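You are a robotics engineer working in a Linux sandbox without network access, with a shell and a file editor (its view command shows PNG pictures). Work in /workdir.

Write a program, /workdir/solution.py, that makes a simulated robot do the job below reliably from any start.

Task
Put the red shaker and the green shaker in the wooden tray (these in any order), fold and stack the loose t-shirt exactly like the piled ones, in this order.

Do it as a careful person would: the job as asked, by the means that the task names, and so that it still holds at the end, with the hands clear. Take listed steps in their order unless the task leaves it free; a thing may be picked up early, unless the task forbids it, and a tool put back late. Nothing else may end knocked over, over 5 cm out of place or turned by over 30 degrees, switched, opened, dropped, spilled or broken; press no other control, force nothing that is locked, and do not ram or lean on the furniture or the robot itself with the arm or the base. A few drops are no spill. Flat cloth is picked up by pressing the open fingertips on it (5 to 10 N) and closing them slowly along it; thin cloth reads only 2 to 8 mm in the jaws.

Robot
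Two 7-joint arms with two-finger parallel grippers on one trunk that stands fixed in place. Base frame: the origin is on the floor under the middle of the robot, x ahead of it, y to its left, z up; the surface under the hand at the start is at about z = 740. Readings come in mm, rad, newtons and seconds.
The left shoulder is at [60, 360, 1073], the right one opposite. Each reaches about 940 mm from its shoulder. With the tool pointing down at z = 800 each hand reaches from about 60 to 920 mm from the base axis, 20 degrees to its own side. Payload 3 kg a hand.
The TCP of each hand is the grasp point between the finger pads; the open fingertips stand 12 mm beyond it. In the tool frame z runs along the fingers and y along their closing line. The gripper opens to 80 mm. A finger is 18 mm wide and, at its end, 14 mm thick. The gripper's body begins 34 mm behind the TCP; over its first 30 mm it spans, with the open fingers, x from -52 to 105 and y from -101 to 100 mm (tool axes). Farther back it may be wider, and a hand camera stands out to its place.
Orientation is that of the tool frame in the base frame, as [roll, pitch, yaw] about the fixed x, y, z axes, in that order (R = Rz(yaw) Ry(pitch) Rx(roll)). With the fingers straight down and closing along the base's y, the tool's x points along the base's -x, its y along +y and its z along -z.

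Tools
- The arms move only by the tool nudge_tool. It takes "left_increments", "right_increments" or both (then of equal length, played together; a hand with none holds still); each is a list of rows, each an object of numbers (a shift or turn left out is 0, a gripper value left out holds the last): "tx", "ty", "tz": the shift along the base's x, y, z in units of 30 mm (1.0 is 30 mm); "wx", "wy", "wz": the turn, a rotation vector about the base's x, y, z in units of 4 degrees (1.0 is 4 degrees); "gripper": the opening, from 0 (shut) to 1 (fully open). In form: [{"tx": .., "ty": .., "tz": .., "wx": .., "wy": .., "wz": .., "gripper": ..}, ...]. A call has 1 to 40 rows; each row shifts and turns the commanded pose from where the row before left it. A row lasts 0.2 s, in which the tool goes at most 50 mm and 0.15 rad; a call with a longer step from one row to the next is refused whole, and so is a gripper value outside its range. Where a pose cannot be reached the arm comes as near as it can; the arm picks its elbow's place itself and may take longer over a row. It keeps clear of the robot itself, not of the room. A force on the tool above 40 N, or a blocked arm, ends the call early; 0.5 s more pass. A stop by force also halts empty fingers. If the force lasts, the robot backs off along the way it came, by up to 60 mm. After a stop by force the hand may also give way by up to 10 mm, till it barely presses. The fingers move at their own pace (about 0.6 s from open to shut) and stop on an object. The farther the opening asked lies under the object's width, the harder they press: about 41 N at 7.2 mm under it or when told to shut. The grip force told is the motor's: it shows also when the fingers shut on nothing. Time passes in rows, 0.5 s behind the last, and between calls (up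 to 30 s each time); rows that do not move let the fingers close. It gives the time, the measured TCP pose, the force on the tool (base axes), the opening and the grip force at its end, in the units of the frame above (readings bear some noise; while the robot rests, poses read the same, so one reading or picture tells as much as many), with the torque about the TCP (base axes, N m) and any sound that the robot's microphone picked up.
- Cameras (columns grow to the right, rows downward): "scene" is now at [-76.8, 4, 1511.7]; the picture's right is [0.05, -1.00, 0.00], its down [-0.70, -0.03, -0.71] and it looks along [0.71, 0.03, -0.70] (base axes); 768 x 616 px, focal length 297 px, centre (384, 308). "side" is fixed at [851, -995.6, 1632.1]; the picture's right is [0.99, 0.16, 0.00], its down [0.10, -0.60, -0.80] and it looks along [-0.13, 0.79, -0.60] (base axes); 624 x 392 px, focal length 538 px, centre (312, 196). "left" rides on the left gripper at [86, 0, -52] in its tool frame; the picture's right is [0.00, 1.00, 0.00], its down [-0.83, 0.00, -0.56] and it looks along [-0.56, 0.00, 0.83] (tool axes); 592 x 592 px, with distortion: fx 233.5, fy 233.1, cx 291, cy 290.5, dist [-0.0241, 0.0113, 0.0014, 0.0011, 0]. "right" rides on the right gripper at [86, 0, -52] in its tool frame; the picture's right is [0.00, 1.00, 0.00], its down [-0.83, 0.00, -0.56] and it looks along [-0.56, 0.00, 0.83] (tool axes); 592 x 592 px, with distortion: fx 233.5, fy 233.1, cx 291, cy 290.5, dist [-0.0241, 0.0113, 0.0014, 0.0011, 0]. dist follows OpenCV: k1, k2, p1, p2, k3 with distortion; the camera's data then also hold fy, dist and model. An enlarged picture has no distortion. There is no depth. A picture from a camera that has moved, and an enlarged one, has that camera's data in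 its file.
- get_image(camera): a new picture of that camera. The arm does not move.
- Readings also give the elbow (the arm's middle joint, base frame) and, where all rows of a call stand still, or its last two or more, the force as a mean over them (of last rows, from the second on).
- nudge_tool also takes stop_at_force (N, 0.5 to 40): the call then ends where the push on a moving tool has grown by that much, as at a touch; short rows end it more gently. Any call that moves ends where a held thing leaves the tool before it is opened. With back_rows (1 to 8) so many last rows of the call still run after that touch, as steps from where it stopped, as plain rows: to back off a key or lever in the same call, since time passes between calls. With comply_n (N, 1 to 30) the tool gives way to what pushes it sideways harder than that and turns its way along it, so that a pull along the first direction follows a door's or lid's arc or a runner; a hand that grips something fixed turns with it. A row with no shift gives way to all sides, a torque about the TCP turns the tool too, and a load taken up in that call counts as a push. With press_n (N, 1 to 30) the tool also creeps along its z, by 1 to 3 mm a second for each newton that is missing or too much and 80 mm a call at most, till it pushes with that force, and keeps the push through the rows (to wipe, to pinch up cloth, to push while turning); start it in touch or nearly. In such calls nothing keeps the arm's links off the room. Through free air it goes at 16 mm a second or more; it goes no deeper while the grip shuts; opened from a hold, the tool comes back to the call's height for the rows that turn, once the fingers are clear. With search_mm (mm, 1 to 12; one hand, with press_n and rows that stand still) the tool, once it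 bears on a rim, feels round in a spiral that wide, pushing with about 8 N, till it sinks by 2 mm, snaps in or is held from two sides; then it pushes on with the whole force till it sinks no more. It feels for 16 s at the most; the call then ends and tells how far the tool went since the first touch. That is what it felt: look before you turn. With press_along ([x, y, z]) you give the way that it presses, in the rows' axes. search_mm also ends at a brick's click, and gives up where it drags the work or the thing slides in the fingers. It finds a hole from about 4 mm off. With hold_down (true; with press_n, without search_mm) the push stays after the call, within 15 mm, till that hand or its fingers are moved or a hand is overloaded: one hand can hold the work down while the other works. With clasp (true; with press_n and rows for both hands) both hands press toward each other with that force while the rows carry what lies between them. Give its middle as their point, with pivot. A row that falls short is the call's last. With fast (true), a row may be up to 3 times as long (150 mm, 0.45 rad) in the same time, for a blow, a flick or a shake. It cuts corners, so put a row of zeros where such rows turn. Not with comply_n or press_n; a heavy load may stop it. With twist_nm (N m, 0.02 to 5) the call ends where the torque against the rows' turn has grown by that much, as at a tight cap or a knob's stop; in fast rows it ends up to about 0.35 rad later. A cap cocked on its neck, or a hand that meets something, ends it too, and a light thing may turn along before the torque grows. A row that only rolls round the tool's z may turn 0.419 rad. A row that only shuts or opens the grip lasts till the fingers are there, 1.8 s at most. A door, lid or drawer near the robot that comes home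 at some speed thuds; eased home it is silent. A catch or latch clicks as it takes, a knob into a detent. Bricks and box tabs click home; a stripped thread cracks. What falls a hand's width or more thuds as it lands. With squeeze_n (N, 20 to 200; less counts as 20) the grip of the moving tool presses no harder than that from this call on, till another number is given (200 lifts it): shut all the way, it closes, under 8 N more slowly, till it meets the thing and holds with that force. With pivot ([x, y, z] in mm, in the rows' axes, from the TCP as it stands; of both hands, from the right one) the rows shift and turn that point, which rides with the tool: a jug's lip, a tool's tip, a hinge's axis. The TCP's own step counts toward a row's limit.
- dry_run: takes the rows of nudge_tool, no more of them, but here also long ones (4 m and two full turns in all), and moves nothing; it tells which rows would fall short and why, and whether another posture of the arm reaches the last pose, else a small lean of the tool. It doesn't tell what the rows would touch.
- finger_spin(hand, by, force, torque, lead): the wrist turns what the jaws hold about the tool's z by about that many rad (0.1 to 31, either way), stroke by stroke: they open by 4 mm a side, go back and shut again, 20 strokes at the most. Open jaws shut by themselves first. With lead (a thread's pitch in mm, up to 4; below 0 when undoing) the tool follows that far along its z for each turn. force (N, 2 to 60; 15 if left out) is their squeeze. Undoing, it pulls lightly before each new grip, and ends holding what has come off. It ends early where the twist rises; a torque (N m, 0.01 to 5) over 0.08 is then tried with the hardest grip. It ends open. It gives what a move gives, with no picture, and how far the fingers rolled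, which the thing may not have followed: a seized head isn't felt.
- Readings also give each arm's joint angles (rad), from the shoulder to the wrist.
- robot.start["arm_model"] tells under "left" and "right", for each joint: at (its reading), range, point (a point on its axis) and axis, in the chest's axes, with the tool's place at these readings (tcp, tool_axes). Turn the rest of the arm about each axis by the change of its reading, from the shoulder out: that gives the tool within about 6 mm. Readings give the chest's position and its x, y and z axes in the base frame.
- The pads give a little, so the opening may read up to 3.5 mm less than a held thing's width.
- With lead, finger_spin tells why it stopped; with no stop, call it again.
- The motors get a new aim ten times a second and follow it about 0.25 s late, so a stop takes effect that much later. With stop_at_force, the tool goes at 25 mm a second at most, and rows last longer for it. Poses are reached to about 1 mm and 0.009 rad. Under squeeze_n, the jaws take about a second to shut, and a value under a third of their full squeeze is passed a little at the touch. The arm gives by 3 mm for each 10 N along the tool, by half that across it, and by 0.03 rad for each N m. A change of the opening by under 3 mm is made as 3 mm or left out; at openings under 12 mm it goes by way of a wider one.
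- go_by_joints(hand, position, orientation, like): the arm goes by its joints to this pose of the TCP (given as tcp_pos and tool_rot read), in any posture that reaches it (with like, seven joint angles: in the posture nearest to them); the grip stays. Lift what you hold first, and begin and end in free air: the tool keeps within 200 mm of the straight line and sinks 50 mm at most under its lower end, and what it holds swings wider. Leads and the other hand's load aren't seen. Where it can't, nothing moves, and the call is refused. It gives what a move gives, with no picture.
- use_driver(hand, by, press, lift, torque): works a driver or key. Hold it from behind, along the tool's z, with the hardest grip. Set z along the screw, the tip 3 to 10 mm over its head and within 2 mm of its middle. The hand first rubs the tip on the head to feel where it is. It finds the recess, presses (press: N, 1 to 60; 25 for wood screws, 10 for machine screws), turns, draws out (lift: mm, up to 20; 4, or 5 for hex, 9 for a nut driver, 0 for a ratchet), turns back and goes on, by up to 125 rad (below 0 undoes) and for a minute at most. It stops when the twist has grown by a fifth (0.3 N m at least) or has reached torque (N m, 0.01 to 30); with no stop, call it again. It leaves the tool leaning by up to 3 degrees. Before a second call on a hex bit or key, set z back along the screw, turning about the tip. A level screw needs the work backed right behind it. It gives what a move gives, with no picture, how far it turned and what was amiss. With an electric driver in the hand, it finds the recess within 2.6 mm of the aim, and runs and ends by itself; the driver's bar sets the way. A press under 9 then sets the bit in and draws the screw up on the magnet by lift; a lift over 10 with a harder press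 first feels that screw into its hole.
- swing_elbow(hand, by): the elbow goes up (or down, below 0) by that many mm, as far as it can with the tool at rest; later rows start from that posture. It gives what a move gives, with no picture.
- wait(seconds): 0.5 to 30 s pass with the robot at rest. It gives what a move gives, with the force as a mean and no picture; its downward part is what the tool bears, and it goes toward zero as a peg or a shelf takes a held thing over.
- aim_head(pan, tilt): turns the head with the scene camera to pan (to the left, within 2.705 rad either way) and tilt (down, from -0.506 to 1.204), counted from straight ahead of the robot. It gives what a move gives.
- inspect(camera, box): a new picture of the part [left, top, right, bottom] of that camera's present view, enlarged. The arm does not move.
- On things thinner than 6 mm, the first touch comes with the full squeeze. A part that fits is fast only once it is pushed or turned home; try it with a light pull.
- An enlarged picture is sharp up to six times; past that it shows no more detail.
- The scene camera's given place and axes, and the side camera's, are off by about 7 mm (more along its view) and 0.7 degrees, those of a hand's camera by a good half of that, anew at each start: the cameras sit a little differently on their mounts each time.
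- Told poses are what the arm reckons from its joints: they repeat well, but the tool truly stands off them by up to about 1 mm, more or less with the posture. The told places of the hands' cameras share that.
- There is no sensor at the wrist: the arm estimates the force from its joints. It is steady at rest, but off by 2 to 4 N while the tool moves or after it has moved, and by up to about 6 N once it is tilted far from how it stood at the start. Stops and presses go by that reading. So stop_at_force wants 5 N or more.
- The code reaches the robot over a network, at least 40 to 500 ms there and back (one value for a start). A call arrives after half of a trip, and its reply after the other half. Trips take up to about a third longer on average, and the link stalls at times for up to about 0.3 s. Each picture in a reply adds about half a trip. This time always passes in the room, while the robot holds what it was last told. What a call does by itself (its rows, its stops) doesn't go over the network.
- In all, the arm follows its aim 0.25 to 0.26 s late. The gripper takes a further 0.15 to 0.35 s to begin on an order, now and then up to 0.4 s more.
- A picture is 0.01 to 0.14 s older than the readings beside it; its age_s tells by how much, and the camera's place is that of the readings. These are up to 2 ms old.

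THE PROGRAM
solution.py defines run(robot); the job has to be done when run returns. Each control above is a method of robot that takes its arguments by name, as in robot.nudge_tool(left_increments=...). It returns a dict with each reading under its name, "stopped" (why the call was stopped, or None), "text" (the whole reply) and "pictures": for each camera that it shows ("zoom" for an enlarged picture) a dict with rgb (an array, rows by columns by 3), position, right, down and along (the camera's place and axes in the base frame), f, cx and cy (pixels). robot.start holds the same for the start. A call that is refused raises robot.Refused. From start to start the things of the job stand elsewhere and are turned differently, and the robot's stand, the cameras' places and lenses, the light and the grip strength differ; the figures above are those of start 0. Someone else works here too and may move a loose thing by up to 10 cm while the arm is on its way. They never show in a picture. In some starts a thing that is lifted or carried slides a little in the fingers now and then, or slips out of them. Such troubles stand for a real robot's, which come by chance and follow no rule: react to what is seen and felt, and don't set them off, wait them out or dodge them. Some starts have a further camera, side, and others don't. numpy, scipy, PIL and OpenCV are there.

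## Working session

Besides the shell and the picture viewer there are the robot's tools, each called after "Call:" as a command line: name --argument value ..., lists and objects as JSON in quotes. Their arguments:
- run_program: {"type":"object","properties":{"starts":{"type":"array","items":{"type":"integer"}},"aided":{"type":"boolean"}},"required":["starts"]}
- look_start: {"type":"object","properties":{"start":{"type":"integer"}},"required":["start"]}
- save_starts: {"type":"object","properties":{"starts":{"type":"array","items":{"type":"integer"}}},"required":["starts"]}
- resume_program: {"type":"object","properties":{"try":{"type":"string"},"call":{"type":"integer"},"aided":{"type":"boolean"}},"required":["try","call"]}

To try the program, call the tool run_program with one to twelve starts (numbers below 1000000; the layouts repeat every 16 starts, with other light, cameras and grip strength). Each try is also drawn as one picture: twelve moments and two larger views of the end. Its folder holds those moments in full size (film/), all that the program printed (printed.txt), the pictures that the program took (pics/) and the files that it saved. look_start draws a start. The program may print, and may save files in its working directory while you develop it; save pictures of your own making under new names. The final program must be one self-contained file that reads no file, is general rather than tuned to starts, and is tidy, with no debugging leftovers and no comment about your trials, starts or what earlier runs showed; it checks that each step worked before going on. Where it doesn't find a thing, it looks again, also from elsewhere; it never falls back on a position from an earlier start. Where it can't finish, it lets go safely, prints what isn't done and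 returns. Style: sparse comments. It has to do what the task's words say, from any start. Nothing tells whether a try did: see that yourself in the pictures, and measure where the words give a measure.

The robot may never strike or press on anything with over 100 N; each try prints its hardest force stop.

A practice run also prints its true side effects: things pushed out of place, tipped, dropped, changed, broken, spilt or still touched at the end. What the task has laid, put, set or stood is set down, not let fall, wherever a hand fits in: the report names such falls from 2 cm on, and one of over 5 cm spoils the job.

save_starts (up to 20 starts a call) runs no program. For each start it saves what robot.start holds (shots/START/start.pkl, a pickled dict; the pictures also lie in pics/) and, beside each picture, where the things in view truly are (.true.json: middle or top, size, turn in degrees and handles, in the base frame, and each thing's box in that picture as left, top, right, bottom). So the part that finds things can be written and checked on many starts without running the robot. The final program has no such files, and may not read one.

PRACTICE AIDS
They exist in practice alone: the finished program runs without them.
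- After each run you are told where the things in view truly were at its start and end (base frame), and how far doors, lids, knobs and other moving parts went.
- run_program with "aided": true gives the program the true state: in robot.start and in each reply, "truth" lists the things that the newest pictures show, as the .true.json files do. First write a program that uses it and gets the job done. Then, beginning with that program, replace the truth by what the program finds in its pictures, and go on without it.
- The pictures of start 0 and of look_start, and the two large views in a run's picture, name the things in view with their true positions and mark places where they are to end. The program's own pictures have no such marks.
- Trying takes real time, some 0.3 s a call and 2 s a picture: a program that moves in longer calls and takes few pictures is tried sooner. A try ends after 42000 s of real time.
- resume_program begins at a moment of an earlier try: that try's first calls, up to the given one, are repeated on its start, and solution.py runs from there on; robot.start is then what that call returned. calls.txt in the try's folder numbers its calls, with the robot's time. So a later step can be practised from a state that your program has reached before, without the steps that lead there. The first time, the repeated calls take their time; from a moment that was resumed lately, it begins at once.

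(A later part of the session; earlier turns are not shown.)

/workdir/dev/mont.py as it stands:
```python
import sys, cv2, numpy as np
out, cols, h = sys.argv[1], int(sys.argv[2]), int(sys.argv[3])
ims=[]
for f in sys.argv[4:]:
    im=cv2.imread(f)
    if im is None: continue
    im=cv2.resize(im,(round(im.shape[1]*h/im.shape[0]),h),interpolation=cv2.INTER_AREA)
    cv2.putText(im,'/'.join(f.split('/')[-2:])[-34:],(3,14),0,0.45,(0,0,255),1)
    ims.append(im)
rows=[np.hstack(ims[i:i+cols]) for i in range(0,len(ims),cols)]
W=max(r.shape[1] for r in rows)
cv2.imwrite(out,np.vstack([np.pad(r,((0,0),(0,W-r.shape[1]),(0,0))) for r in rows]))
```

```bash
cd /workdir && cat dev/stages.py; for s in 0 3 5; do echo "=== $s"; sed -n '/variant/,$p' runs/010_start$s/log.txt | grep -v "travel\|dry\| scene \| left {\| right {\|down\|tips\|ends" | cut -c1-200; done; tail -20 runs/010_start4/log.txt | cut -c1-200
```

```text
import sys,pickle,cv2,numpy as np,glob,os,re
sys.path.insert(0,'/workdir/dev')
from ortho import ortho
OFF=[(0,0),(0,0),(0,100),(-50,-150),(-100,-300),(0,100),(0,100),(0,50),(0,100),(0,0),(0,-100),(0,150),(0,0),(-100,-200),(0,100),(-150,-150)]
# stages.py cols cell RUN_startS[:p,p..] ...
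cols,cell=int(sys.argv[1]),float(sys.argv[2]); ims=[]
for a in sys.argv[3:]:
    run,_,ps=a.partition(':'); d='/workdir/runs/'+run; k=int(run.split('start')[1].split('_')[0])%16
    fs=['%s/p%02d.pkl'%(d,int(p)) for p in ps.split(',')] if ps else [f[:-3]+'pkl' for f in sorted(glob.glob(d+'/p*.fit'))][1:]
    o=np.array(OFF[k])
    for f in fs:
        im,px=ortho(f,o+[420,-130],o+[860,500],cell)
        t='/'.join(f.split('/')[-2:])[:-4]
        if os.path.exists(f[:-3]+'fit'):
            n,pts,m,sp,sc=pickle.load(open(f[:-3]+'fit','rb')); t+=' %s %.0f'%(n,sc)
            for q,w in zip(pts[::2],m[::2]): cv2.circle(im,px(q),1,(0,130,0) if w>.5 else (200,0,200),-1)
        cv2.putText(im,t,(30,14),0,0.45,(0,0,255),1); ims.append(im)
h,w=ims[0].shape[:2]; ims=[cv2.resize(i,(w,h)) for i in ims]
while len(ims)%cols: ims.append(ims[0]*0)
cv2.imwrite('/workdir/tmp/m.png',np.vstack([np.hstack(ims[i:i+cols]) for i in range(0,len(ims),cols)]))
=== 0
[116.5|366] variant {'rounds': 6}
[120.2|379] pile [ 595.23 -229.86] -0.08117124039490962 [98.63 89.57] 35.0 room -133.70178026325712 526.6468059936415 size 184.13015842980764 221.2520983547906
[124.0|390] fit any score 314 origin [697.02  65.81] angle 94 matched 0.19 area 40
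[135.8|481] left told [795.32  87.33 748.6   -3.5   -0.     0.  ] off [-0.22 -0.23  7.6   0.    0.    0.01] stopped in row 1 (left hand): the force on the tool changed by as much as was asked; the com
[139.6|609] shut l[796.  88. 756.] o5.2 f41 F[ 0.  -1.1  6.3] dz [np.float64(3.5)]
[157.1|1230] shut r[572.  83. 757.] o5.2 f26 F[ 0.1 -0.2  6.5] dz [np.float64(4.6)]
[163.3|1445] left told [ 597.89  444.74 1142.6    -1.57    0.      0.  ] off [  0.11 -12.74  -2.2   -0.     0.01  -0.  ] stopped in row 2 (right hand): the force on the tool changed by as much as was 
[163.3|1445] right told [ 597.89  -51.8  1142.3     1.57    0.      0.  ] off [-1.19 12.   -3.5  -0.    0.   -0.  ] stopped in row 2 (right hand): the force on the tool changed by as much as was asked
[163.3|1445] taut 452.90660503246295 316.53772701787045 [617.89 396.3  140.  ] l[ 598.  432. 1140.] o4.8 f41 F[ 0.2 -2.4  0.9] r[ 597.  -40. 1139.] o4.8 f25 F[-0.5  4.8  0.9]
[174.9|1707] fit any score 418 origin [202.43 190.28] angle 349 matched 0.29 area 47
[187.5|1774] left told [508.08 -28.68 748.6   -3.86  -0.     0.  ] off [ 0.22 -0.02  9.    0.    0.    0.  ] stopped in row 1 (left hand): the force on the tool changed by as much as was asked; the co
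[190.8|1865] shut l[508. -29. 757.] o5.9 f18 F[-0.4  1.3  6.8] dz [np.float64(4.6)]
[207.0|2382] shut r[588.  11. 755.] o4.1 f34 F[1.4 1.2 6.3] dz [np.float64(2.5)]
[213.2|2574] left told [ 597.89  451.47 1142.6    -1.57    0.      0.  ] off [-0.49 -4.87 -1.3   0.   -0.    0.  ] stopped in row 2 (left hand): the force on the tool changed by as much as was asked; 
[213.2|2574] right told [ 597.89  -58.53 1142.3     1.57    0.      0.  ] off [-0.09  6.73 -2.6  -0.   -0.   -0.  ] stopped in row 2 (left hand): the force on the tool changed by as much as was asked;
[213.2|2574] taut 478.5447221661994 386.46314129834855 [617.89 396.3  140.  ] l[ 597.  447. 1141.] o5.2 f42 F[ 2.  -2.9 -0.4] r[ 598.  -52. 1140.] o4.1 f34 F[0.9 3.3 0.6]
[223.7|2778] fit any score 364 origin [377.55   7.4 ] angle 63 matched 0.23 area 51
[235.2|2840] left told [503.1  -42.02 748.6   -3.88  -0.     0.  ] off [ 0.4   0.02  7.5  -0.    0.    0.  ] stopped in row 1 (left hand): the force on the tool changed by as much as was asked; the co
[239.3|2935] shut l[504. -42. 756.] o3.7 f41 F[0.7 1.3 7.2] dz [np.float64(3.1)]
[255.0|3346] shut r[682. -10. 755.] o2.6 f41 F[-0.1 -0.1  7.3] dz [np.float64(3.0)]
[259.8|3500] taut 489.59999999999997 410.88564188142647 [617.89 396.3  140.  ] l[ 596.  452. 1141.] o3.3 f41 F[ 1.  -2.7  0.1] r[ 597.  -59. 1140.] o2.6 f41 F[0.7 0.8 1.6]
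[270.9|3739] fit any score 855 origin [395.93  53.63] angle 44 matched 0.53 area 91
[270.9|3739] side 1 [0.99 0.   0.  ]
[270.9|3739] side -1 [0.99 0.27 1.  ]
[281.5|3860] shut l[741. 261. 755.] o2.2 f42 F[-1.3 -0.4  6.7] r[506. -32. 755.] o3.0 f41 F[ 1.4 -0.2  7.4] dz [np.float64(2.2), np.float64(3.1)]
[286.5|3984] stretched 375.39579238058235 -> 387.39579238058235 l[ 723.  345. 1122.] o1.9 f41 F[ 1.  -0.9  0.4] r[ 723.  -42. 1123.] o3.0 f41 F[1.3 1.5 0.2]
[286.5|3989] fit hanging score 1098 origin [996.56 -50.68] angle 85 matched 0.73 area 110
[286.5|3989] hanging clean False print 556 [-111.47  280.61] holds [[403.6567096335898, -84.7938969612892], [17.47830419630048, -115.48166534043202]] beyond 31.62530869463454
[299.3|4176] fit any score 790 origin [590.59 -44.35] angle 96 matched 0.48 area 111
[299.3|4176] side 1 [0.23 0.35 0.  ]
[299.3|4176] side -1 [0.99 0.78 0.25]
[310.8|4275] shut l[644. 356. 755.] o2.6 f41 F[2.  1.1 5.9] r[703. -24. 755.] o2.2 f41 F[ 1.  -1.   6.4] dz [np.float64(2.2), np.float64(2.5)]
[315.4|4373] stretched 383.66366359850235 -> 395.66366359850235 l[ 724.  350. 1123.] o2.6 f41 F[-1.2 -0.6  0.9] r[ 724.  -47. 1122.] o2.2 f41 F[0.1 0.7 0.5]
[315.4|4377] fit hanging score 751 origin [1003.3  -41.6] angle 86 matched 0.64 area 121
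[315.4|4377] hanging clean False print 0  holds [[397.1916653640147, -83.42403237262633], [2.4111256016781106, -109.84485970916245]] beyond 46.10267995170643
[326.8|4577] fit any score 1151 origin [636.3  -29.26] angle 101 matched 0.70 area 124
[326.8|4577] side 1 [0.49 1.   0.88]
[326.8|4577] side -1 [1.   0.66 0.99]
[341.9|4752] shut l[651. 372. 755.] o1.9 f40 F[2.1 1.  6.8] r[768.   0. 756.] o2.2 f5 F[0.6 1.  7.2] dz [np.float64(2.2), np.float64(3.0)]
[346.3|4835] stretched 390.215537382083 -> 402.215537382083 l[ 723.  353. 1122.] o1.9 f39 F[ 1.8 -0.5 -0.1] r[ 723.  -51. 1120.] o2.2 f6 F[0.3 0.9 2.1]
[346.3|4839] fit hanging score 519 origin [1019.97  -39.31] angle 89 matched 0.53 area 128
[346.3|4839] hanging clean False print 514 [-113.37  297.87] holds [[392.81198372399786, -88.3754040692536], [-9.374380052805783, -93.21971037154353]] beyond 65.85333706677949
[354.0|4985] Traceback (most recent call last):
  File "solution.py", line 1507, in run
    step.run()
    ~~~~~~~~^^
  File "solution.py", line 1225, in run
    raise Trouble('the t-shirt could not be folded')
<run_path>.Trouble: the t-shirt could not be folded

[364.6|5021] p41 side {'top_z': 768, 'own_corners': [[764, -13, 742], [495, -57, 744], [607, 266, 748], [801, 314, 741]], 'lies_open': 0.83, 'neck': [571, 379, 742]}
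[364.6|5023] p42 side {'top_z': 768, 'own_corners': [[764, -13, 742], [495, -57, 744], [607, 266, 748], [801, 314, 741]], 'lies_open': 0.83, 'neck': [571, 379, 742]}
[364.6|5023] [{'name': 'yellow t-shirt', 'centre': [613.0, 190.0, 745.0], 'corners': [[475.0, 354.0, 755.0], [472.0, -57.0, 750.0], [786.0, -9.0, 742.0], [814.0, 309.0, 749.0]], 'top_z': 768.0, 'own_c
=== 3
[96.1|360] variant {'rounds': 6, 'low': 80, 'drag': 70}
[98.8|370] pile [ 540.86 -403.52] 0.02274687634881592 [97.6  89.02] 36.0 room -312.6228831313115 323.13155311063736 size 183.03187185658354 219.20696660724383
[101.1|377] fit any score 295 origin [690.11  30.53] angle 187 matched 0.18 area 37
[112.3|463] left told [ 664.78 -113.59  748.5    -3.81   -0.      0.  ] off [ 0.12 -0.21  5.6   0.   -0.    0.  ] stopped in row 1 (left hand): the force on the tool changed by as much as was asked; t
[115.3|558] shut l[ 666. -113.  754.] o6.2 f17 F[2.9 0.7 7.3] dz [np.float64(1.3)]
[130.3|1056] shut r[ 574. -131.  754.] o4.2 f30 F[-0.3  1.5  7.4] dz [np.float64(2.1)]
[136.0|1258] left told [ 546.56  260.25 1142.5    -1.57    0.      0.  ] off [ -0.16 -20.55  -3.2   -0.     0.01   0.  ] stopped in row 2 (left hand): the force on the tool changed by as much as was a
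[136.0|1258] right told [ 546.56 -249.75 1142.4     1.57    0.      0.  ] off [-0.96 20.35 -4.5  -0.   -0.01  0.  ] stopped in row 2 (left hand): the force on the tool changed by as much as was asked;
[136.0|1258] taut 450.35935480776277 324.03323318747886 [566.56 193.13 164.25] l[ 546.  240. 1139.] o5.2 f30 F[ 1.9 -4.8  0.8] r[ 546. -229. 1138.] o4.0 f30 F[-0.1  2.8 -1.1]
[148.2|1513] fit any score 760 origin [ 333.09 -152.19] angle 44 matched 0.46 area 89
[148.2|1513] side 1 [0.76 0.   0.  ]
[148.2|1513] side -1 [0.99 0.12 0.66]
[160.4|1639] shut l[680.  51. 755.] o2.4 f19 F[1.8 1.9 7.7] r[ 447. -223.  756.] o4.0 f27 F[-0.8 -1.4  7.5] dz [np.float64(2.5), np.float64(3.8)]
[166.3|1774] stretched 360.2162507217608 -> 385.0 l[ 721.  221. 1122.] o2.2 f18 F[ 0.4 -0.9  1.5] r[ 721. -166. 1123.] o4.0 f27 F[ 0.1  0.5 -0.7]
[166.3|1777] fit hanging score 1062 origin [1011.11 -186.83] angle 88 matched 0.69 area 107
[166.3|1777] hanging clean False print 552 [-102.64  267.17] holds [[410.3836512706388, -88.84094981273661], [25.565319222535038, -100.66682482118162]] beyond 29.93510523021894
[177.9|1985] fit any score 790 origin [ 492.33 -164.47] angle 88 matched 0.48 area 104
[177.9|1985] side 1 [0.01 0.1  0.  ]
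[177.9|1985] side -1 [0.98 0.99 1.  ]
[189.4|2098] shut l[598. 221. 756.] o3.2 f28 F[ 1.3 -0.2  6.5] r[ 581. -157.  755.] o1.6 f23 F[ 0.5 -0.7  7.5] dz [np.float64(2.5), np.float64(2.5)]
[194.3|2297] stretched 379.649602334846 -> 389.649602334846 l[ 706.  222. 1107.] o3.0 f28 F[1.1 1.2 0.6] r[ 706. -166. 1106.] o1.6 f23 F[0.7 0.4 0.3]
[194.3|2301] fit hanging score 701 origin [ 988.5  -174.27] angle 86 matched 0.53 area 109
[194.3|2301] hanging clean True print 0  holds [[403.1510463031869, -84.51016623087474], [14.231560387396788, -108.35227340916715]] beyond 35.80444336087708
[204.4|2551] fit any score 718 origin [ 582.6  -145.07] angle 104 matched 0.45 area 113
[204.4|2551] side 1 [0.18 0.97 0.89]
[204.4|2551] side -1 [0.56 0.81 0.93]
[216.5|2604] left told [ 451.36 -152.93  748.5    -4.06   -0.      0.  ] off [ 0.44  0.43  6.4   0.   -0.    0.  ] stopped in row 1 (left hand): the force on the tool changed by as much as was asked; 
[220.4|2685] shut l[ 453. -152.  755.] o4.2 f30 F[1.9 3.6 7.1] dz [np.float64(2.1)]
[238.6|3135] shut r[ 550. -156.  756.] o8.0 f4 F[1.6 0.9 7.4] dz [np.float64(3.1)]
[244.9|3320] left told [ 546.56  260.25 1142.5    -1.57    0.      0.  ] off [  0.04 -13.75  -2.7   -0.01   0.01  -0.  ] stopped in row 2 (left hand): the force on the tool changed by as much as was a
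[244.9|3320] right told [ 546.56 -249.75 1142.4     1.57    0.      0.  ] off [-1.96 13.45 -3.2  -0.   -0.   -0.  ] stopped in row 2 (left hand): the force on the tool changed by as much as was asked;
[244.9|3320] taut 463.4919336348058 349.756956021539 [566.56 193.13 164.25] l[ 547.  246. 1140.] o4.2 f31 F[ 1.4 -3.   1.5] r[ 545. -236. 1139.] o4.8 f30 F[0.1 4.4 0.7]
[255.1|3549] fit any score 574 origin [558.31 151.36] angle 236 matched 0.35 area 76
[267.6|3653] left told [ 449.74 -221.27  748.5    -4.12   -0.      0.  ] off [ 0.66 -0.43  8.8   0.    0.    0.  ] stopped in row 1 (left hand): the force on the tool changed by as much as was asked; 
[274.1|3869] shut l[ 451. -222.  756.] o6.2 f15 F[1.3 1.9 7.1] dz [np.float64(4.0)]
[290.3|4353] shut r[ 518. -120.  754.] o3.2 f30 F[2.  0.4 6.8] dz [np.float64(1.7)]
[296.6|4559] left told [ 546.56  260.25 1142.5    -1.57    0.      0.  ] off [-0.66 -8.95 -2.   -0.    0.01 -0.  ] stopped in row 2 (right hand): the force on the tool changed by as much as was asked;
[296.6|4559] right told [ 546.56 -249.75 1142.4     1.57    0.      0.  ] off [-1.66  7.45 -3.8   0.    0.    0.  ] stopped in row 2 (right hand): the force on the tool changed by as much as was asked
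[296.6|4559] taut 473.7876609881772 316.47445450118965 [566.56 193.13 164.25] l[ 546.  251. 1140.] o5.2 f30 F[ 1.9 -4.1  1.1] r[ 545. -242. 1139.] o3.2 f30 F[ 0.8  4.3 -0.1]
[307.7|4775] fit any score 482 origin [ 559.61 -114.82] angle 122 matched 0.29 area 71
[319.8|4844] left told [ 442.51 -180.22  748.5    -4.1    -0.      0.  ] off [ 0.19 -0.48  8.2  -0.   -0.    0.  ] stopped in row 1 (left hand): the force on the tool changed by as much as was asked; 
[323.8|4934] shut l[ 443. -180.  756.] o5.0 f30 F[1.  0.9 6.7] dz [np.float64(3.9)]
[340.1|5348] shut r[ 618. -156.  754.] o3.4 f30 F[-0.2 -0.2  6.6] dz [np.float64(2.0)]
[345.9|5494] left told [ 546.56  260.25 1142.5    -1.57    0.      0.  ] off [-1.16 -4.15 -2.2  -0.01  0.01 -0.  ] stopped in row 2 (right hand): the force on the tool changed by as much as was asked;
[345.9|5494] right told [ 546.56 -249.75 1142.4     1.57    0.      0.  ] off [ 0.04  3.35 -1.8   0.    0.01 -0.  ] stopped in row 2 (right hand): the force on the tool changed by as much as was asked
[345.9|5494] taut 482.4350664414671 353.15871102979855 [566.56 193.13 164.25] l[ 545.  256. 1140.] o4.8 f30 F[ 2.3 -2.9  0.4] r[ 547. -246. 1141.] o3.2 f30 F[-0.2  2.5 -0.4]
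[352.9|5636] Traceback (most recent call last):
  File "solution.py", line 1507, in run
    step.run()
    ~~~~~~~~^^
  File "solution.py", line 1225, in run
    raise Trouble('the t-shirt could not be folded')
<run_path>.Trouble: the t-shirt could not be folded

[364.2|5668] p44 side {'top_z': 779, 'own_corners': [[458, 205, 752], [559, 71, 750], [458, -242, 760], [719, 122, 744]], 'lies_open': 0.6, 'neck': [626, -122, 742]}
[364.2|5669] p45 side {'top_z': 779, 'own_corners': [[458, 205, 752], [559, 71, 750], [458, -242, 760], [719, 122, 744]], 'lies_open': 0.6, 'neck': [626, -122, 742]}
[364.2|5669] [{'name': 'yellow t-shirt', 'centre': [534.0, -2.0, 748.0], 'corners': [[446.0, -246.0, 753.0], [593.0, -178.0, 754.0], [716.0, 133.0, 743.0], [437.0, 219.0, 749.0]], 'top_z': 779.0, 'own
=== 5
[110.8|432] variant {'rounds': 6, 'low': 150, 'drag': 30, 'bite': 18, 'opening3': 44}
[114.8|447] pile [ 595.36 -137.6 ] -0.020273264159546278 [98.6  89.17] 34.0 room -46.81583752622534 649.6187832802763 size 183.3420897100504 221.2030348320816
[118.2|459] fit any score 318 origin [639.21 169.13] angle 87 matched 0.19 area 39
[130.4|570] left told [743.23 178.09 748.    -3.4   -0.     0.  ] off [ 0.17 -0.29  8.2   0.    0.   -0.  ] stopped in row 1 (left hand): the force on the tool changed by as much as was asked; the com
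[133.4|673] shut l[744. 179. 756.] o6.9 f21 F[2.2 0.9 6.5] dz [np.float64(3.7)]
[150.1|1270] shut r[557. 199. 754.] o3.0 f34 F[ 0.3 -1.2  7. ] dz [np.float64(2.0)]
[156.6|1483] left told [ 595.29  533.24 1142.     -1.57    0.      0.  ] off [-0.69 -2.74 -2.6  -0.    0.   -0.  ] stopped in row 2 (right hand): the force on the tool changed by as much as was asked;
[156.6|1483] right told [ 595.29   63.13 1142.5     1.57    0.      0.  ] off [-1.19  2.77 -3.4   0.   -0.01 -0.  ] stopped in row 2 (right hand): the force on the tool changed by as much as was asked
[156.6|1483] taut 445.9936682141892 290.1038241751041 [615.29 483.18 140.  ] l[ 595.  530. 1139.] o6.7 f20 F[ 0.3 -2.3 -0.2] r[ 594.   66. 1139.] o3.0 f34 F[ 0.9  2.6 -1.7]
[167.6|1734] fit any score 904 origin [377.78 191.72] angle 41 matched 0.55 area 94
[167.6|1734] side 1 [0.98 0.   0.  ]
[167.6|1734] side -1 [0.99 0.2  0.94]
[179.5|1846] shut l[735. 380. 754.] o3.0 f34 F[1.5 0.9 6.7] r[492. 104. 755.] o3.0 f34 F[0.5 0.2 7.2] dz [np.float64(2.4), np.float64(2.4)]
[184.5|2037] stretched 367.5084500631459 -> 385.0 l[ 701.  430. 1120.] o3.0 f34 F[ 1.5 -0.9  1.1] r[ 700.   44. 1122.] o3.0 f34 F[-1.  -0.8 -1. ]
[184.5|2042] fit hanging score 776 origin [1006.07   43.82] angle 87 matched 0.57 area 118
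[184.5|2042] hanging clean False print 462 [-115.57  276.27] holds [[391.61776964178256, -87.53553566480362], [7.0792573935068255, -106.38049780015062]] beyond 44.26948692825489
[196.9|2290] fit any score 1097 origin [615.53  55.06] angle 101 matched 0.66 area 118
[196.9|2290] side 1 [0.28 0.99 0.48]
[196.9|2290] side -1 [0.99 0.98 0.95]
[208.5|2412] shut l[634. 459. 754.] o2.5 f34 F[ 1.  -0.3  6.9] r[696.  85. 755.] o1.4 f34 F[-0.3 -0.2  6.6] dz [np.float64(2.1), np.float64(2.8)]
[212.8|2514] stretched 378.4369029476742 -> 388.4369029476742 l[ 686.  432. 1106.] o2.5 f34 F[1.1 0.2 0.2] r[ 686.   43. 1106.] o1.4 f34 F[ 0.9 -0.1 -0.5]
[212.8|2518] fit hanging score 789 origin [1001.63   40.56] angle 89 matched 0.59 area 110
[212.8|2518] hanging clean True print 0  holds [[393.0642033032649, -90.8936161911331], [4.660674966346293, -95.98544759185398]] beyond 35.69862004780277
[224.5|2692] fit any score 580 origin [632.95  61.45] angle 100 matched 0.35 area 106
[224.5|2692] side 1 [0.59 0.98 0.98]
[224.5|2692] side -1 [0.01 0.22 0.57]
[239.3|2759] left told [494.63  60.62 748.    -0.6    0.    -0.  ] off [0.27 0.28 6.4  0.   0.   0.  ] stopped in row 1 (left hand): the force on the tool changed by as much as was asked; the commande
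[242.9|2838] shut l[496.  61. 754.] o4.1 f34 F[1.6 1.3 7.5] dz [np.float64(2.1)]
[258.8|3233] shut r[627. 182. 757.] o4.6 f34 F[ 0.2 -2.8  7.6] dz [np.float64(4.2)]
[264.1|3409] left told [ 595.29  538.88 1142.     -1.57    0.      0.  ] off [ -1.59 -31.78  -3.1    0.    -0.    -0.  ] stopped in row 2 (left hand): the force on the tool changed by as much as was a
[264.1|3409] right told [ 595.29   57.49 1142.5     1.57    0.      0.  ] off [-1.09 30.41 -3.1  -0.    0.   -0.  ] stopped in row 2 (left hand): the force on the tool changed by as much as was asked;
[264.1|3409] taut 402.4092346465518 301.3978235248927 [615.29 483.18 140.  ] l[ 594.  507. 1139.] o3.9 f34 F[ 0.7 -3.1 -0.6] r[ 594.   88. 1139.] o4.6 f34 F[1.4 0.8 0.7]
[275.6|3687] fit any score 494 origin [371.91 482.17] angle 294 matched 0.31 area 63
[287.0|3782] left told [479.95  86.99 748.    -3.72  -0.     0.  ] off [ 0.15 -0.29 11.3   0.    0.01  0.  ] stopped in row 1 (left hand): the force on the tool changed by as much as was asked; the co
[293.6|4007] shut l[481.  87. 758.] o3.9 f11 F[0.9 1.6 6.9] dz [np.float64(6.0)]
[309.1|4442] shut r[655.  63. 755.] o3.5 f34 F[ 0.3 -0.8  6.2] dz [np.float64(2.3)]
[313.7|4566] taut 489.59999999999997 421.625941473135 [615.29 483.18 140.  ] l[ 595.  554. 1139.] o3.9 f11 F[ 0.2 -1.2 -0.3] r[ 594.   43. 1140.] o3.5 f34 F[-0.4  2.  -0.6]
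[326.4|4750] fit any score 849 origin [394.84 160.04] angle 42 matched 0.52 area 99
[326.4|4750] side 1 [0.96 0.   0.  ]
[326.4|4750] side -1 [0.98 0.24 0.95]
[338.7|4869] shut l[747. 356. 754.] o2.8 f31 F[-0.4  0.1  7.5] r[505.  55. 755.] o2.8 f34 F[0.5 0.3 5.8] dz [np.float64(2.4), np.float64(2.6)]
[344.1|4978] stretched 386.5983527618416 -> 398.5983527618416 l[ 701.  437. 1121.] o2.8 f31 F[-0.2  0.7  0.1] r[ 701.   38. 1122.] o2.8 f34 F[ 0.  -0.6 -1.1]
[344.1|4982] fit hanging score 663 origin [1015.93   48.67] angle 89 matched 0.60 area 121
[344.1|4982] hanging clean False print 0  holds [[391.14941446805125, -86.8086346710318], [-7.319588080087798, -96.96249269371002]] beyond 62.11670301440852
[351.9|5148] Traceback (most recent call last):
  File "solution.py", line 1507, in run
    step.run()
    ~~~~~~~~^^
  File "solution.py", line 1225, in run
    raise Trouble('the t-shirt could not be folded')
<run_path>.Trouble: the t-shirt could not be folded

[364.4|5188] p42 side {'top_z': 764, 'own_corners': [[466, 15, 742], [722, 69, 742], [796, 404, 742], [601, 333, 756]], 'lies_open': 0.8, 'neck': [544, 462, 742]}
[364.4|5189] p43 side {'top_z': 764, 'own_corners': [[466, 15, 742], [722, 69, 742], [796, 404, 742], [601, 333, 756]], 'lies_open': 0.8, 'neck': [544, 462, 742]}
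[364.4|5189] [{'name': 'yellow t-shirt', 'centre': [595.0, 268.0, 745.0], 'corners': [[457.0, 23.0, 742.0], [751.0, 72.0, 751.0], [796.0, 404.0, 742.0], [493.0, 466.0, 749.0]], 'top_z': 764.0, 'own_co
[122.6|382] eggs {'red': array([ 823.88, -435.34]), 'green': array([ 844.16, -482.54])} tray [ 826.19 -457.9 ] 1.4122946752286856 inside ['red', 'green']
[122.6|382] left over []
[122.6|382] variant {'rounds': 6, 'opening': 20, 'opening2': 26, 'opening3': 30, 'bite': 9}
[122.6|385] p22 scene {'top_z': 813, 'own_corners': [[599, -180, 741], [555, -129, 741], [527, -98, 745], [659, -236, 741]], 'lies_open': 0.24, 'neck': [558, -63, 741]}
[126.4|394] p23 right {'top_z': 813, 'own_corners': [[599, -180, 741], [555, -129, 741], [527, -98, 745], [659, -236, 741]], 'lies_open': 0.24, 'neck': [558, -63, 741]}
[126.4|394] Traceback (most recent call last):
  File "solution.py", line 1506, in run
    step = ShirtStep(b, tray)
  File "solution.py", line 1206, in __init__
    self.bench, self.arms, self.cloth = bench, bench.arms, Cloth(bench, tray)
                                                           ~~~~~^^^^^^^^^^^^^
  File "solution.py", line 1010, in __init__
    self.pile = self.measure_pile(picture)
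                ~~~~~~~~~~~~~~~~~^^^^^^^^^
  File "solution.py", line 1024, in measure_pile
    return Pile([blob, above], bench.table)
  File "solution.py", line 971, in __init__
    raise Trouble('the print of the piled shirts was not seen')
<run_path>.Trouble: the print of the piled shirts was not seen
```

```bash
cd /workdir && python3 dev/stages.py 3 1.3 010_start6:26,28,30,32,36 010_start15:28,30,32,34,38 && cp tmp/m.png tmp/a0.png && python3 dev/mont.py tmp/a1.png 3 520 runs/010_start6/p{33,34,37,38,41,42}.jpg
```

```text
(no output)
```

View /workdir/tmp/a0.png

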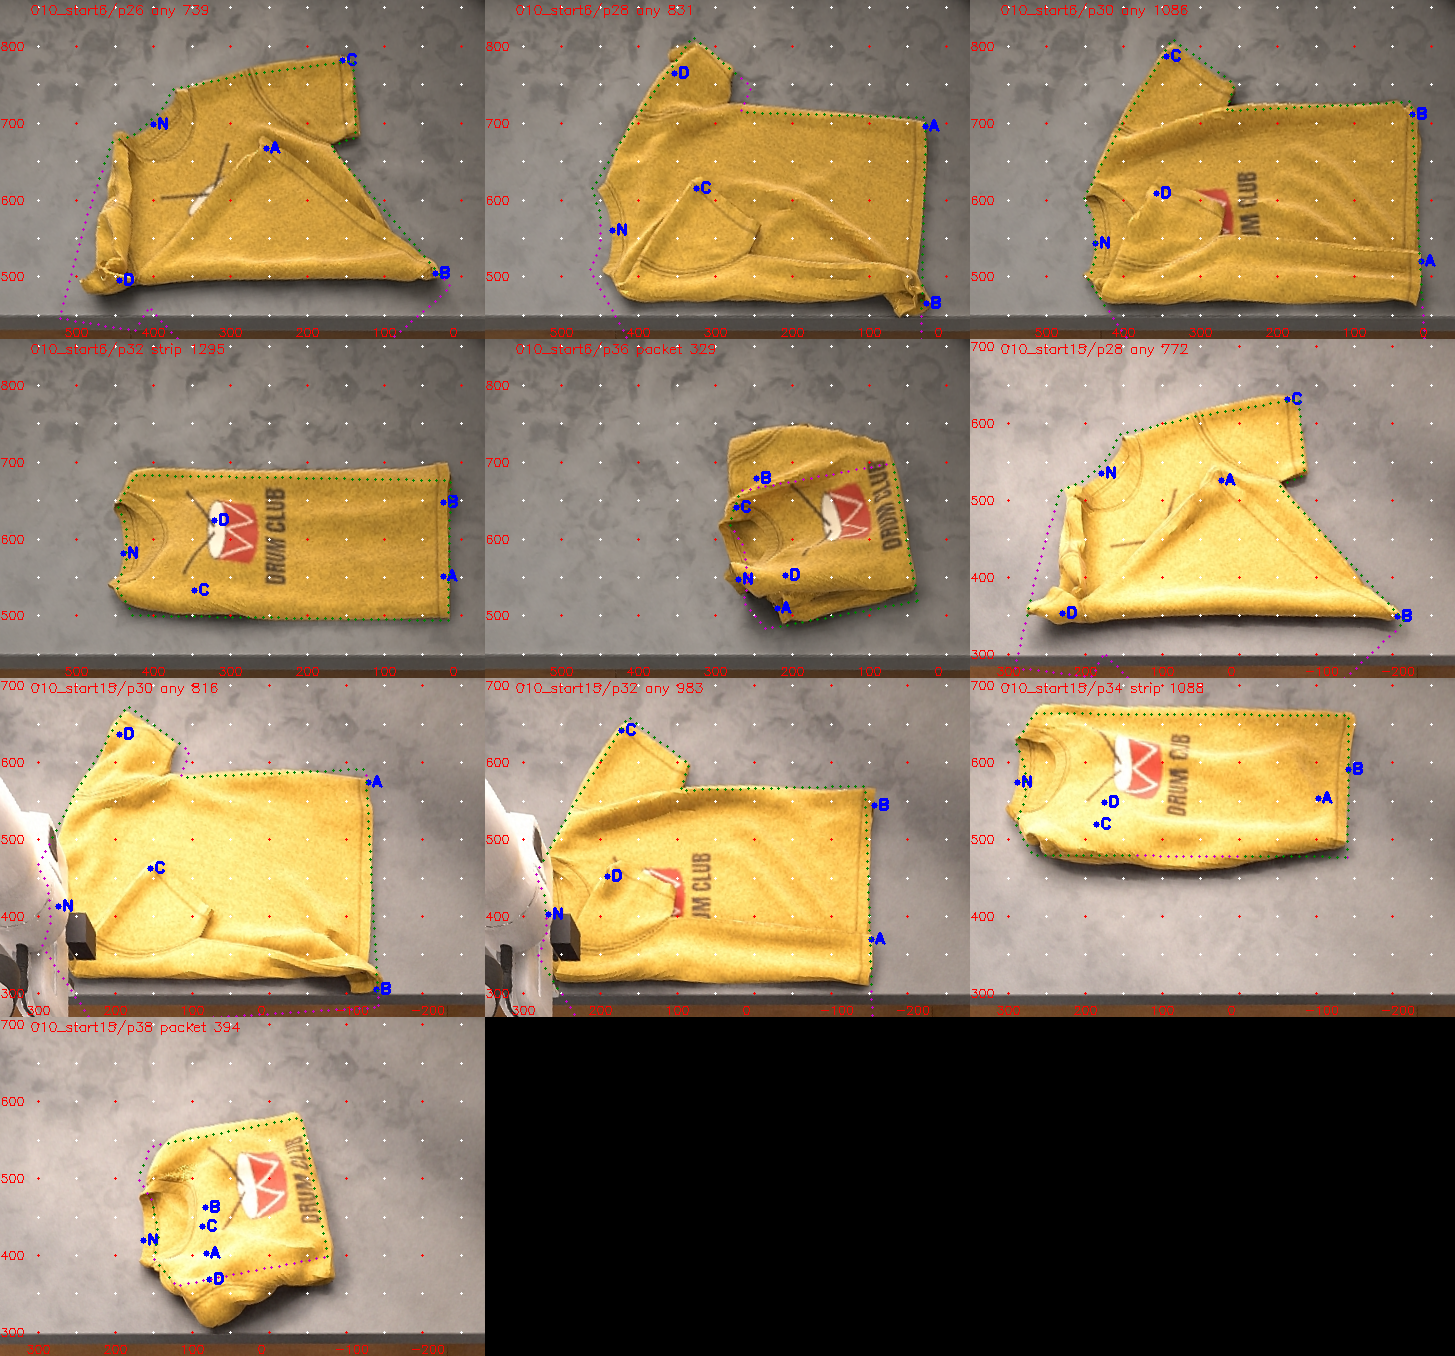

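View /workdir/tmp/a1.png

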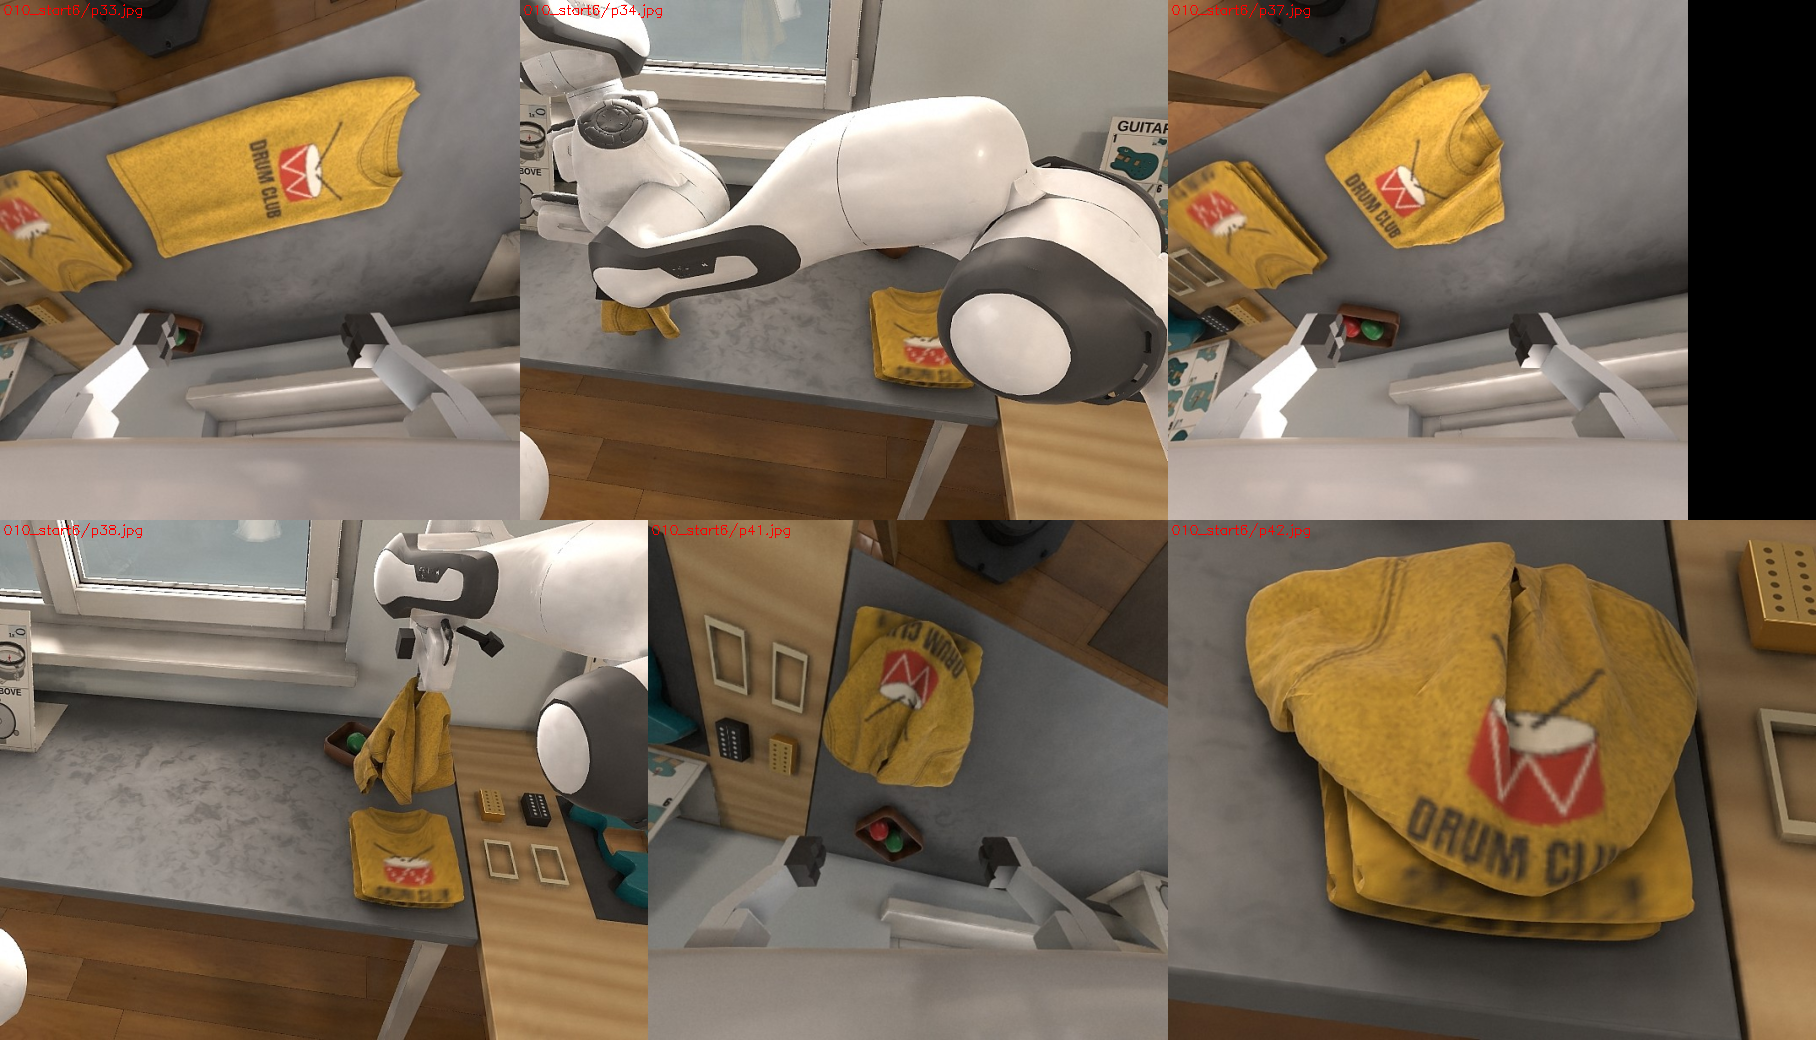

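```bash
cd /workdir && for s in 0 3 5; do grep -B1 "fit " runs/010_start$s/log.txt | grep -o " p[0-9]* \|fit [a-z]*" | tr -d '\n'; echo; done; python3 dev/mont.py tmp/a1.png 3 480 runs/010_start6/p{27,29,31}.jpg runs/010_start15/p{31,33,36}.jpg runs/010_start6/p35.jpg runs/010_start15/p{37,39}.jpg
```

```text
 p23 fit any p26 fit any p29 fit any p32 fit any p33 fit hanging p34 fit any p35 fit hanging p36 fit any p37 fit hanging
 p25 fit any p28 fit any p29 fit hanging p30 fit any p31 fit hanging p32 fit any p35 fit any p38 fit any
 p24 fit any p27 fit any p28 fit hanging p29 fit any p30 fit hanging p31 fit any p34 fit any p37 fit any p38 fit hanging
```

View /workdir/tmp/a1.png

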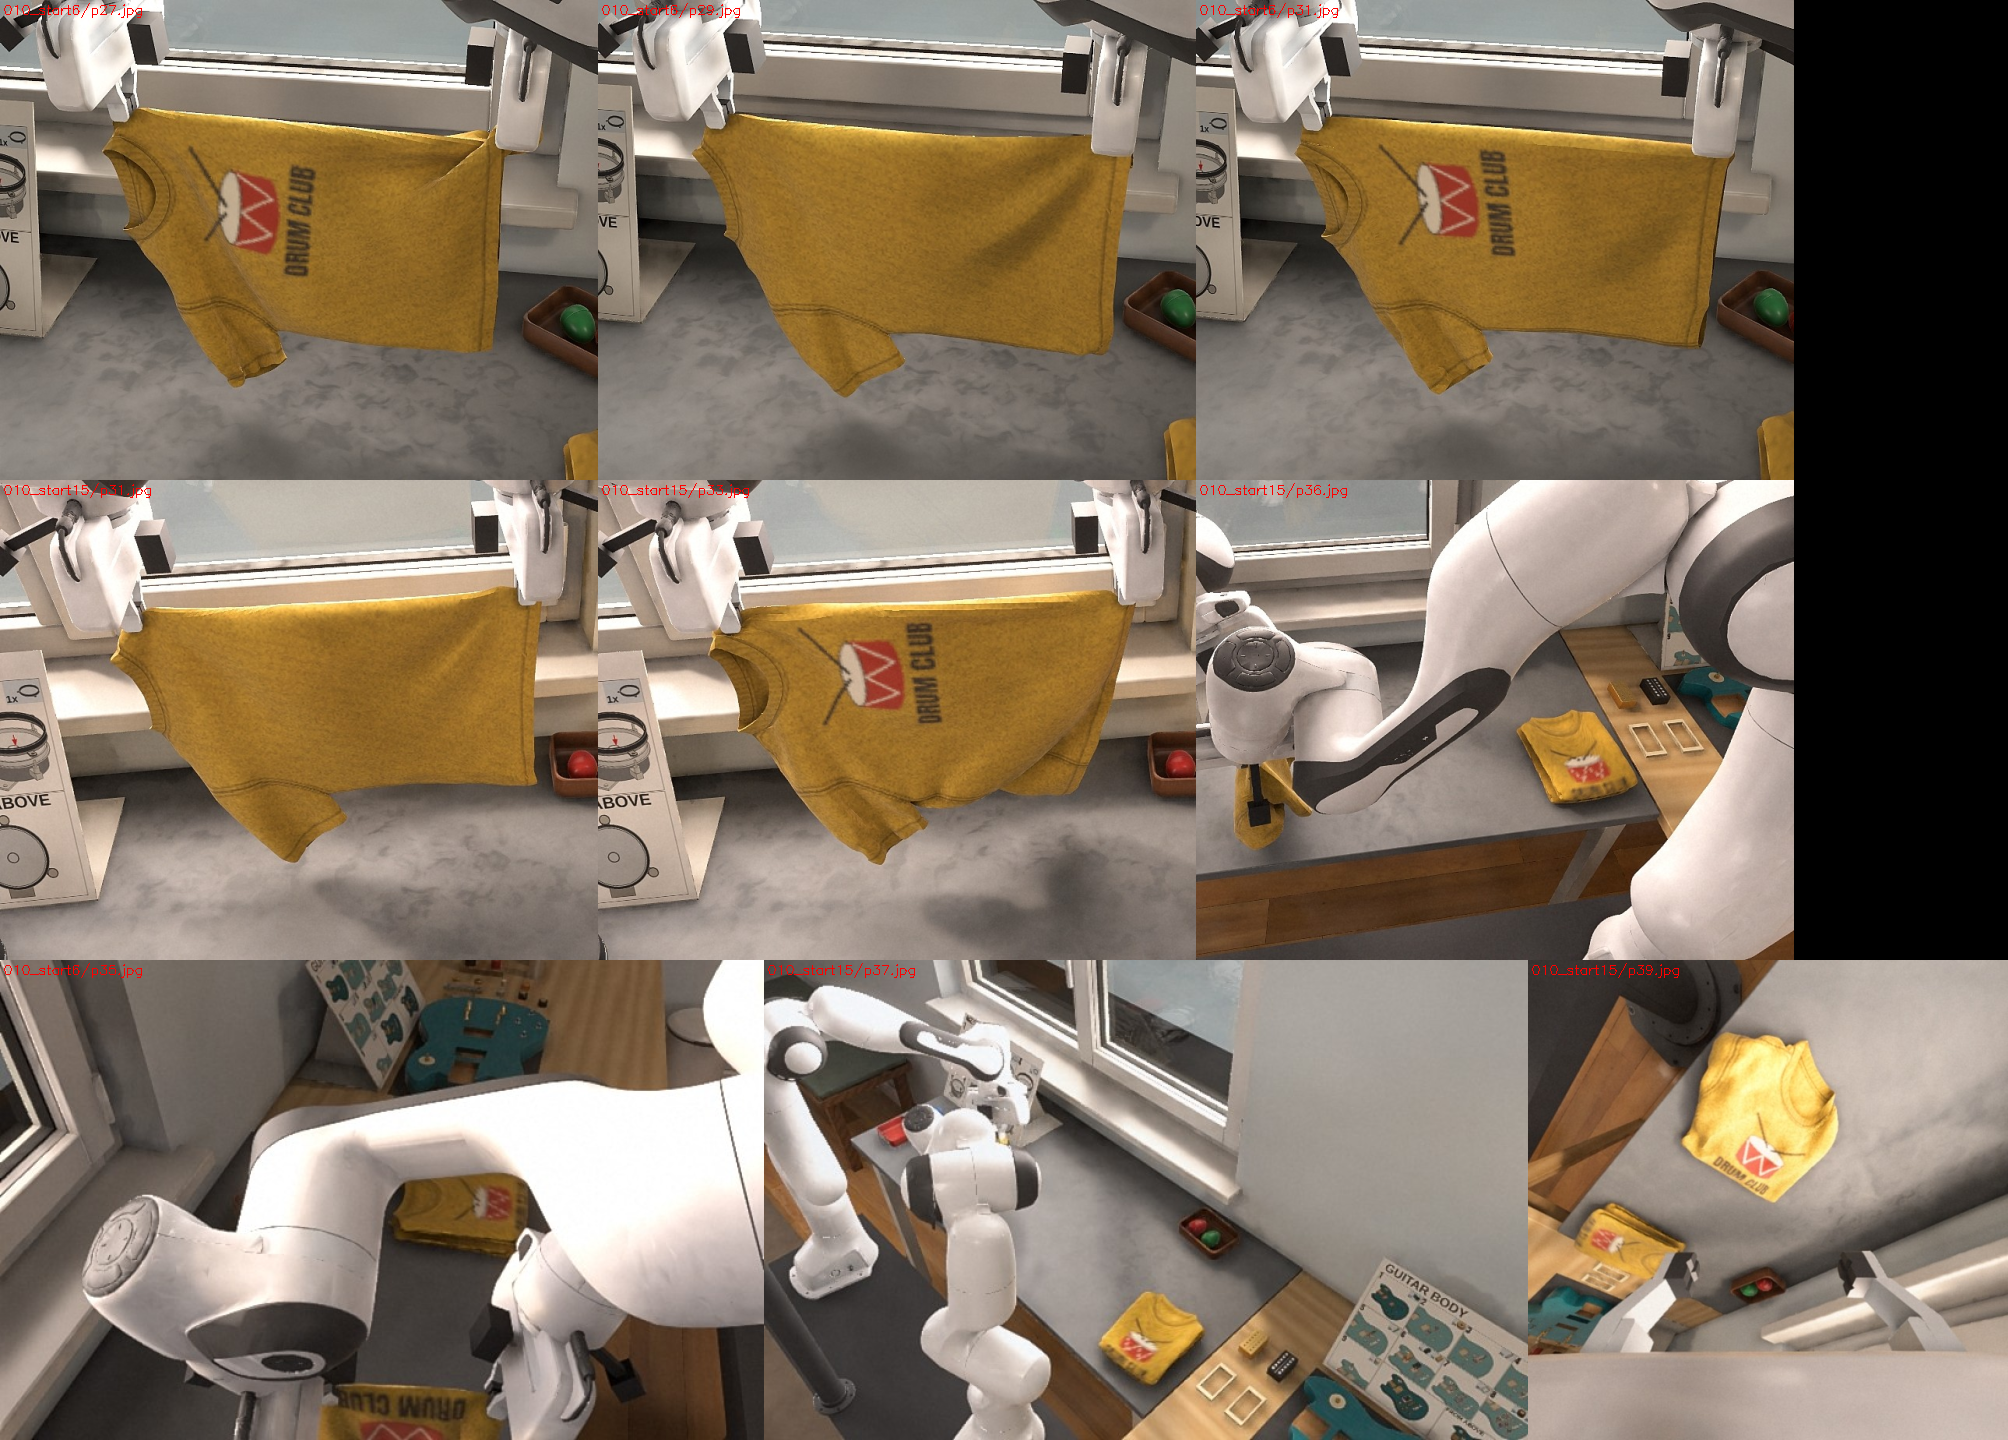

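```bash
cd /workdir && python3 dev/stages.py 4 1.45 010_start0:26,29,32,34,36 010_start3:28,30,32,35,38 010_start5:27,29,31,34,37
```

```text
(no output)
```

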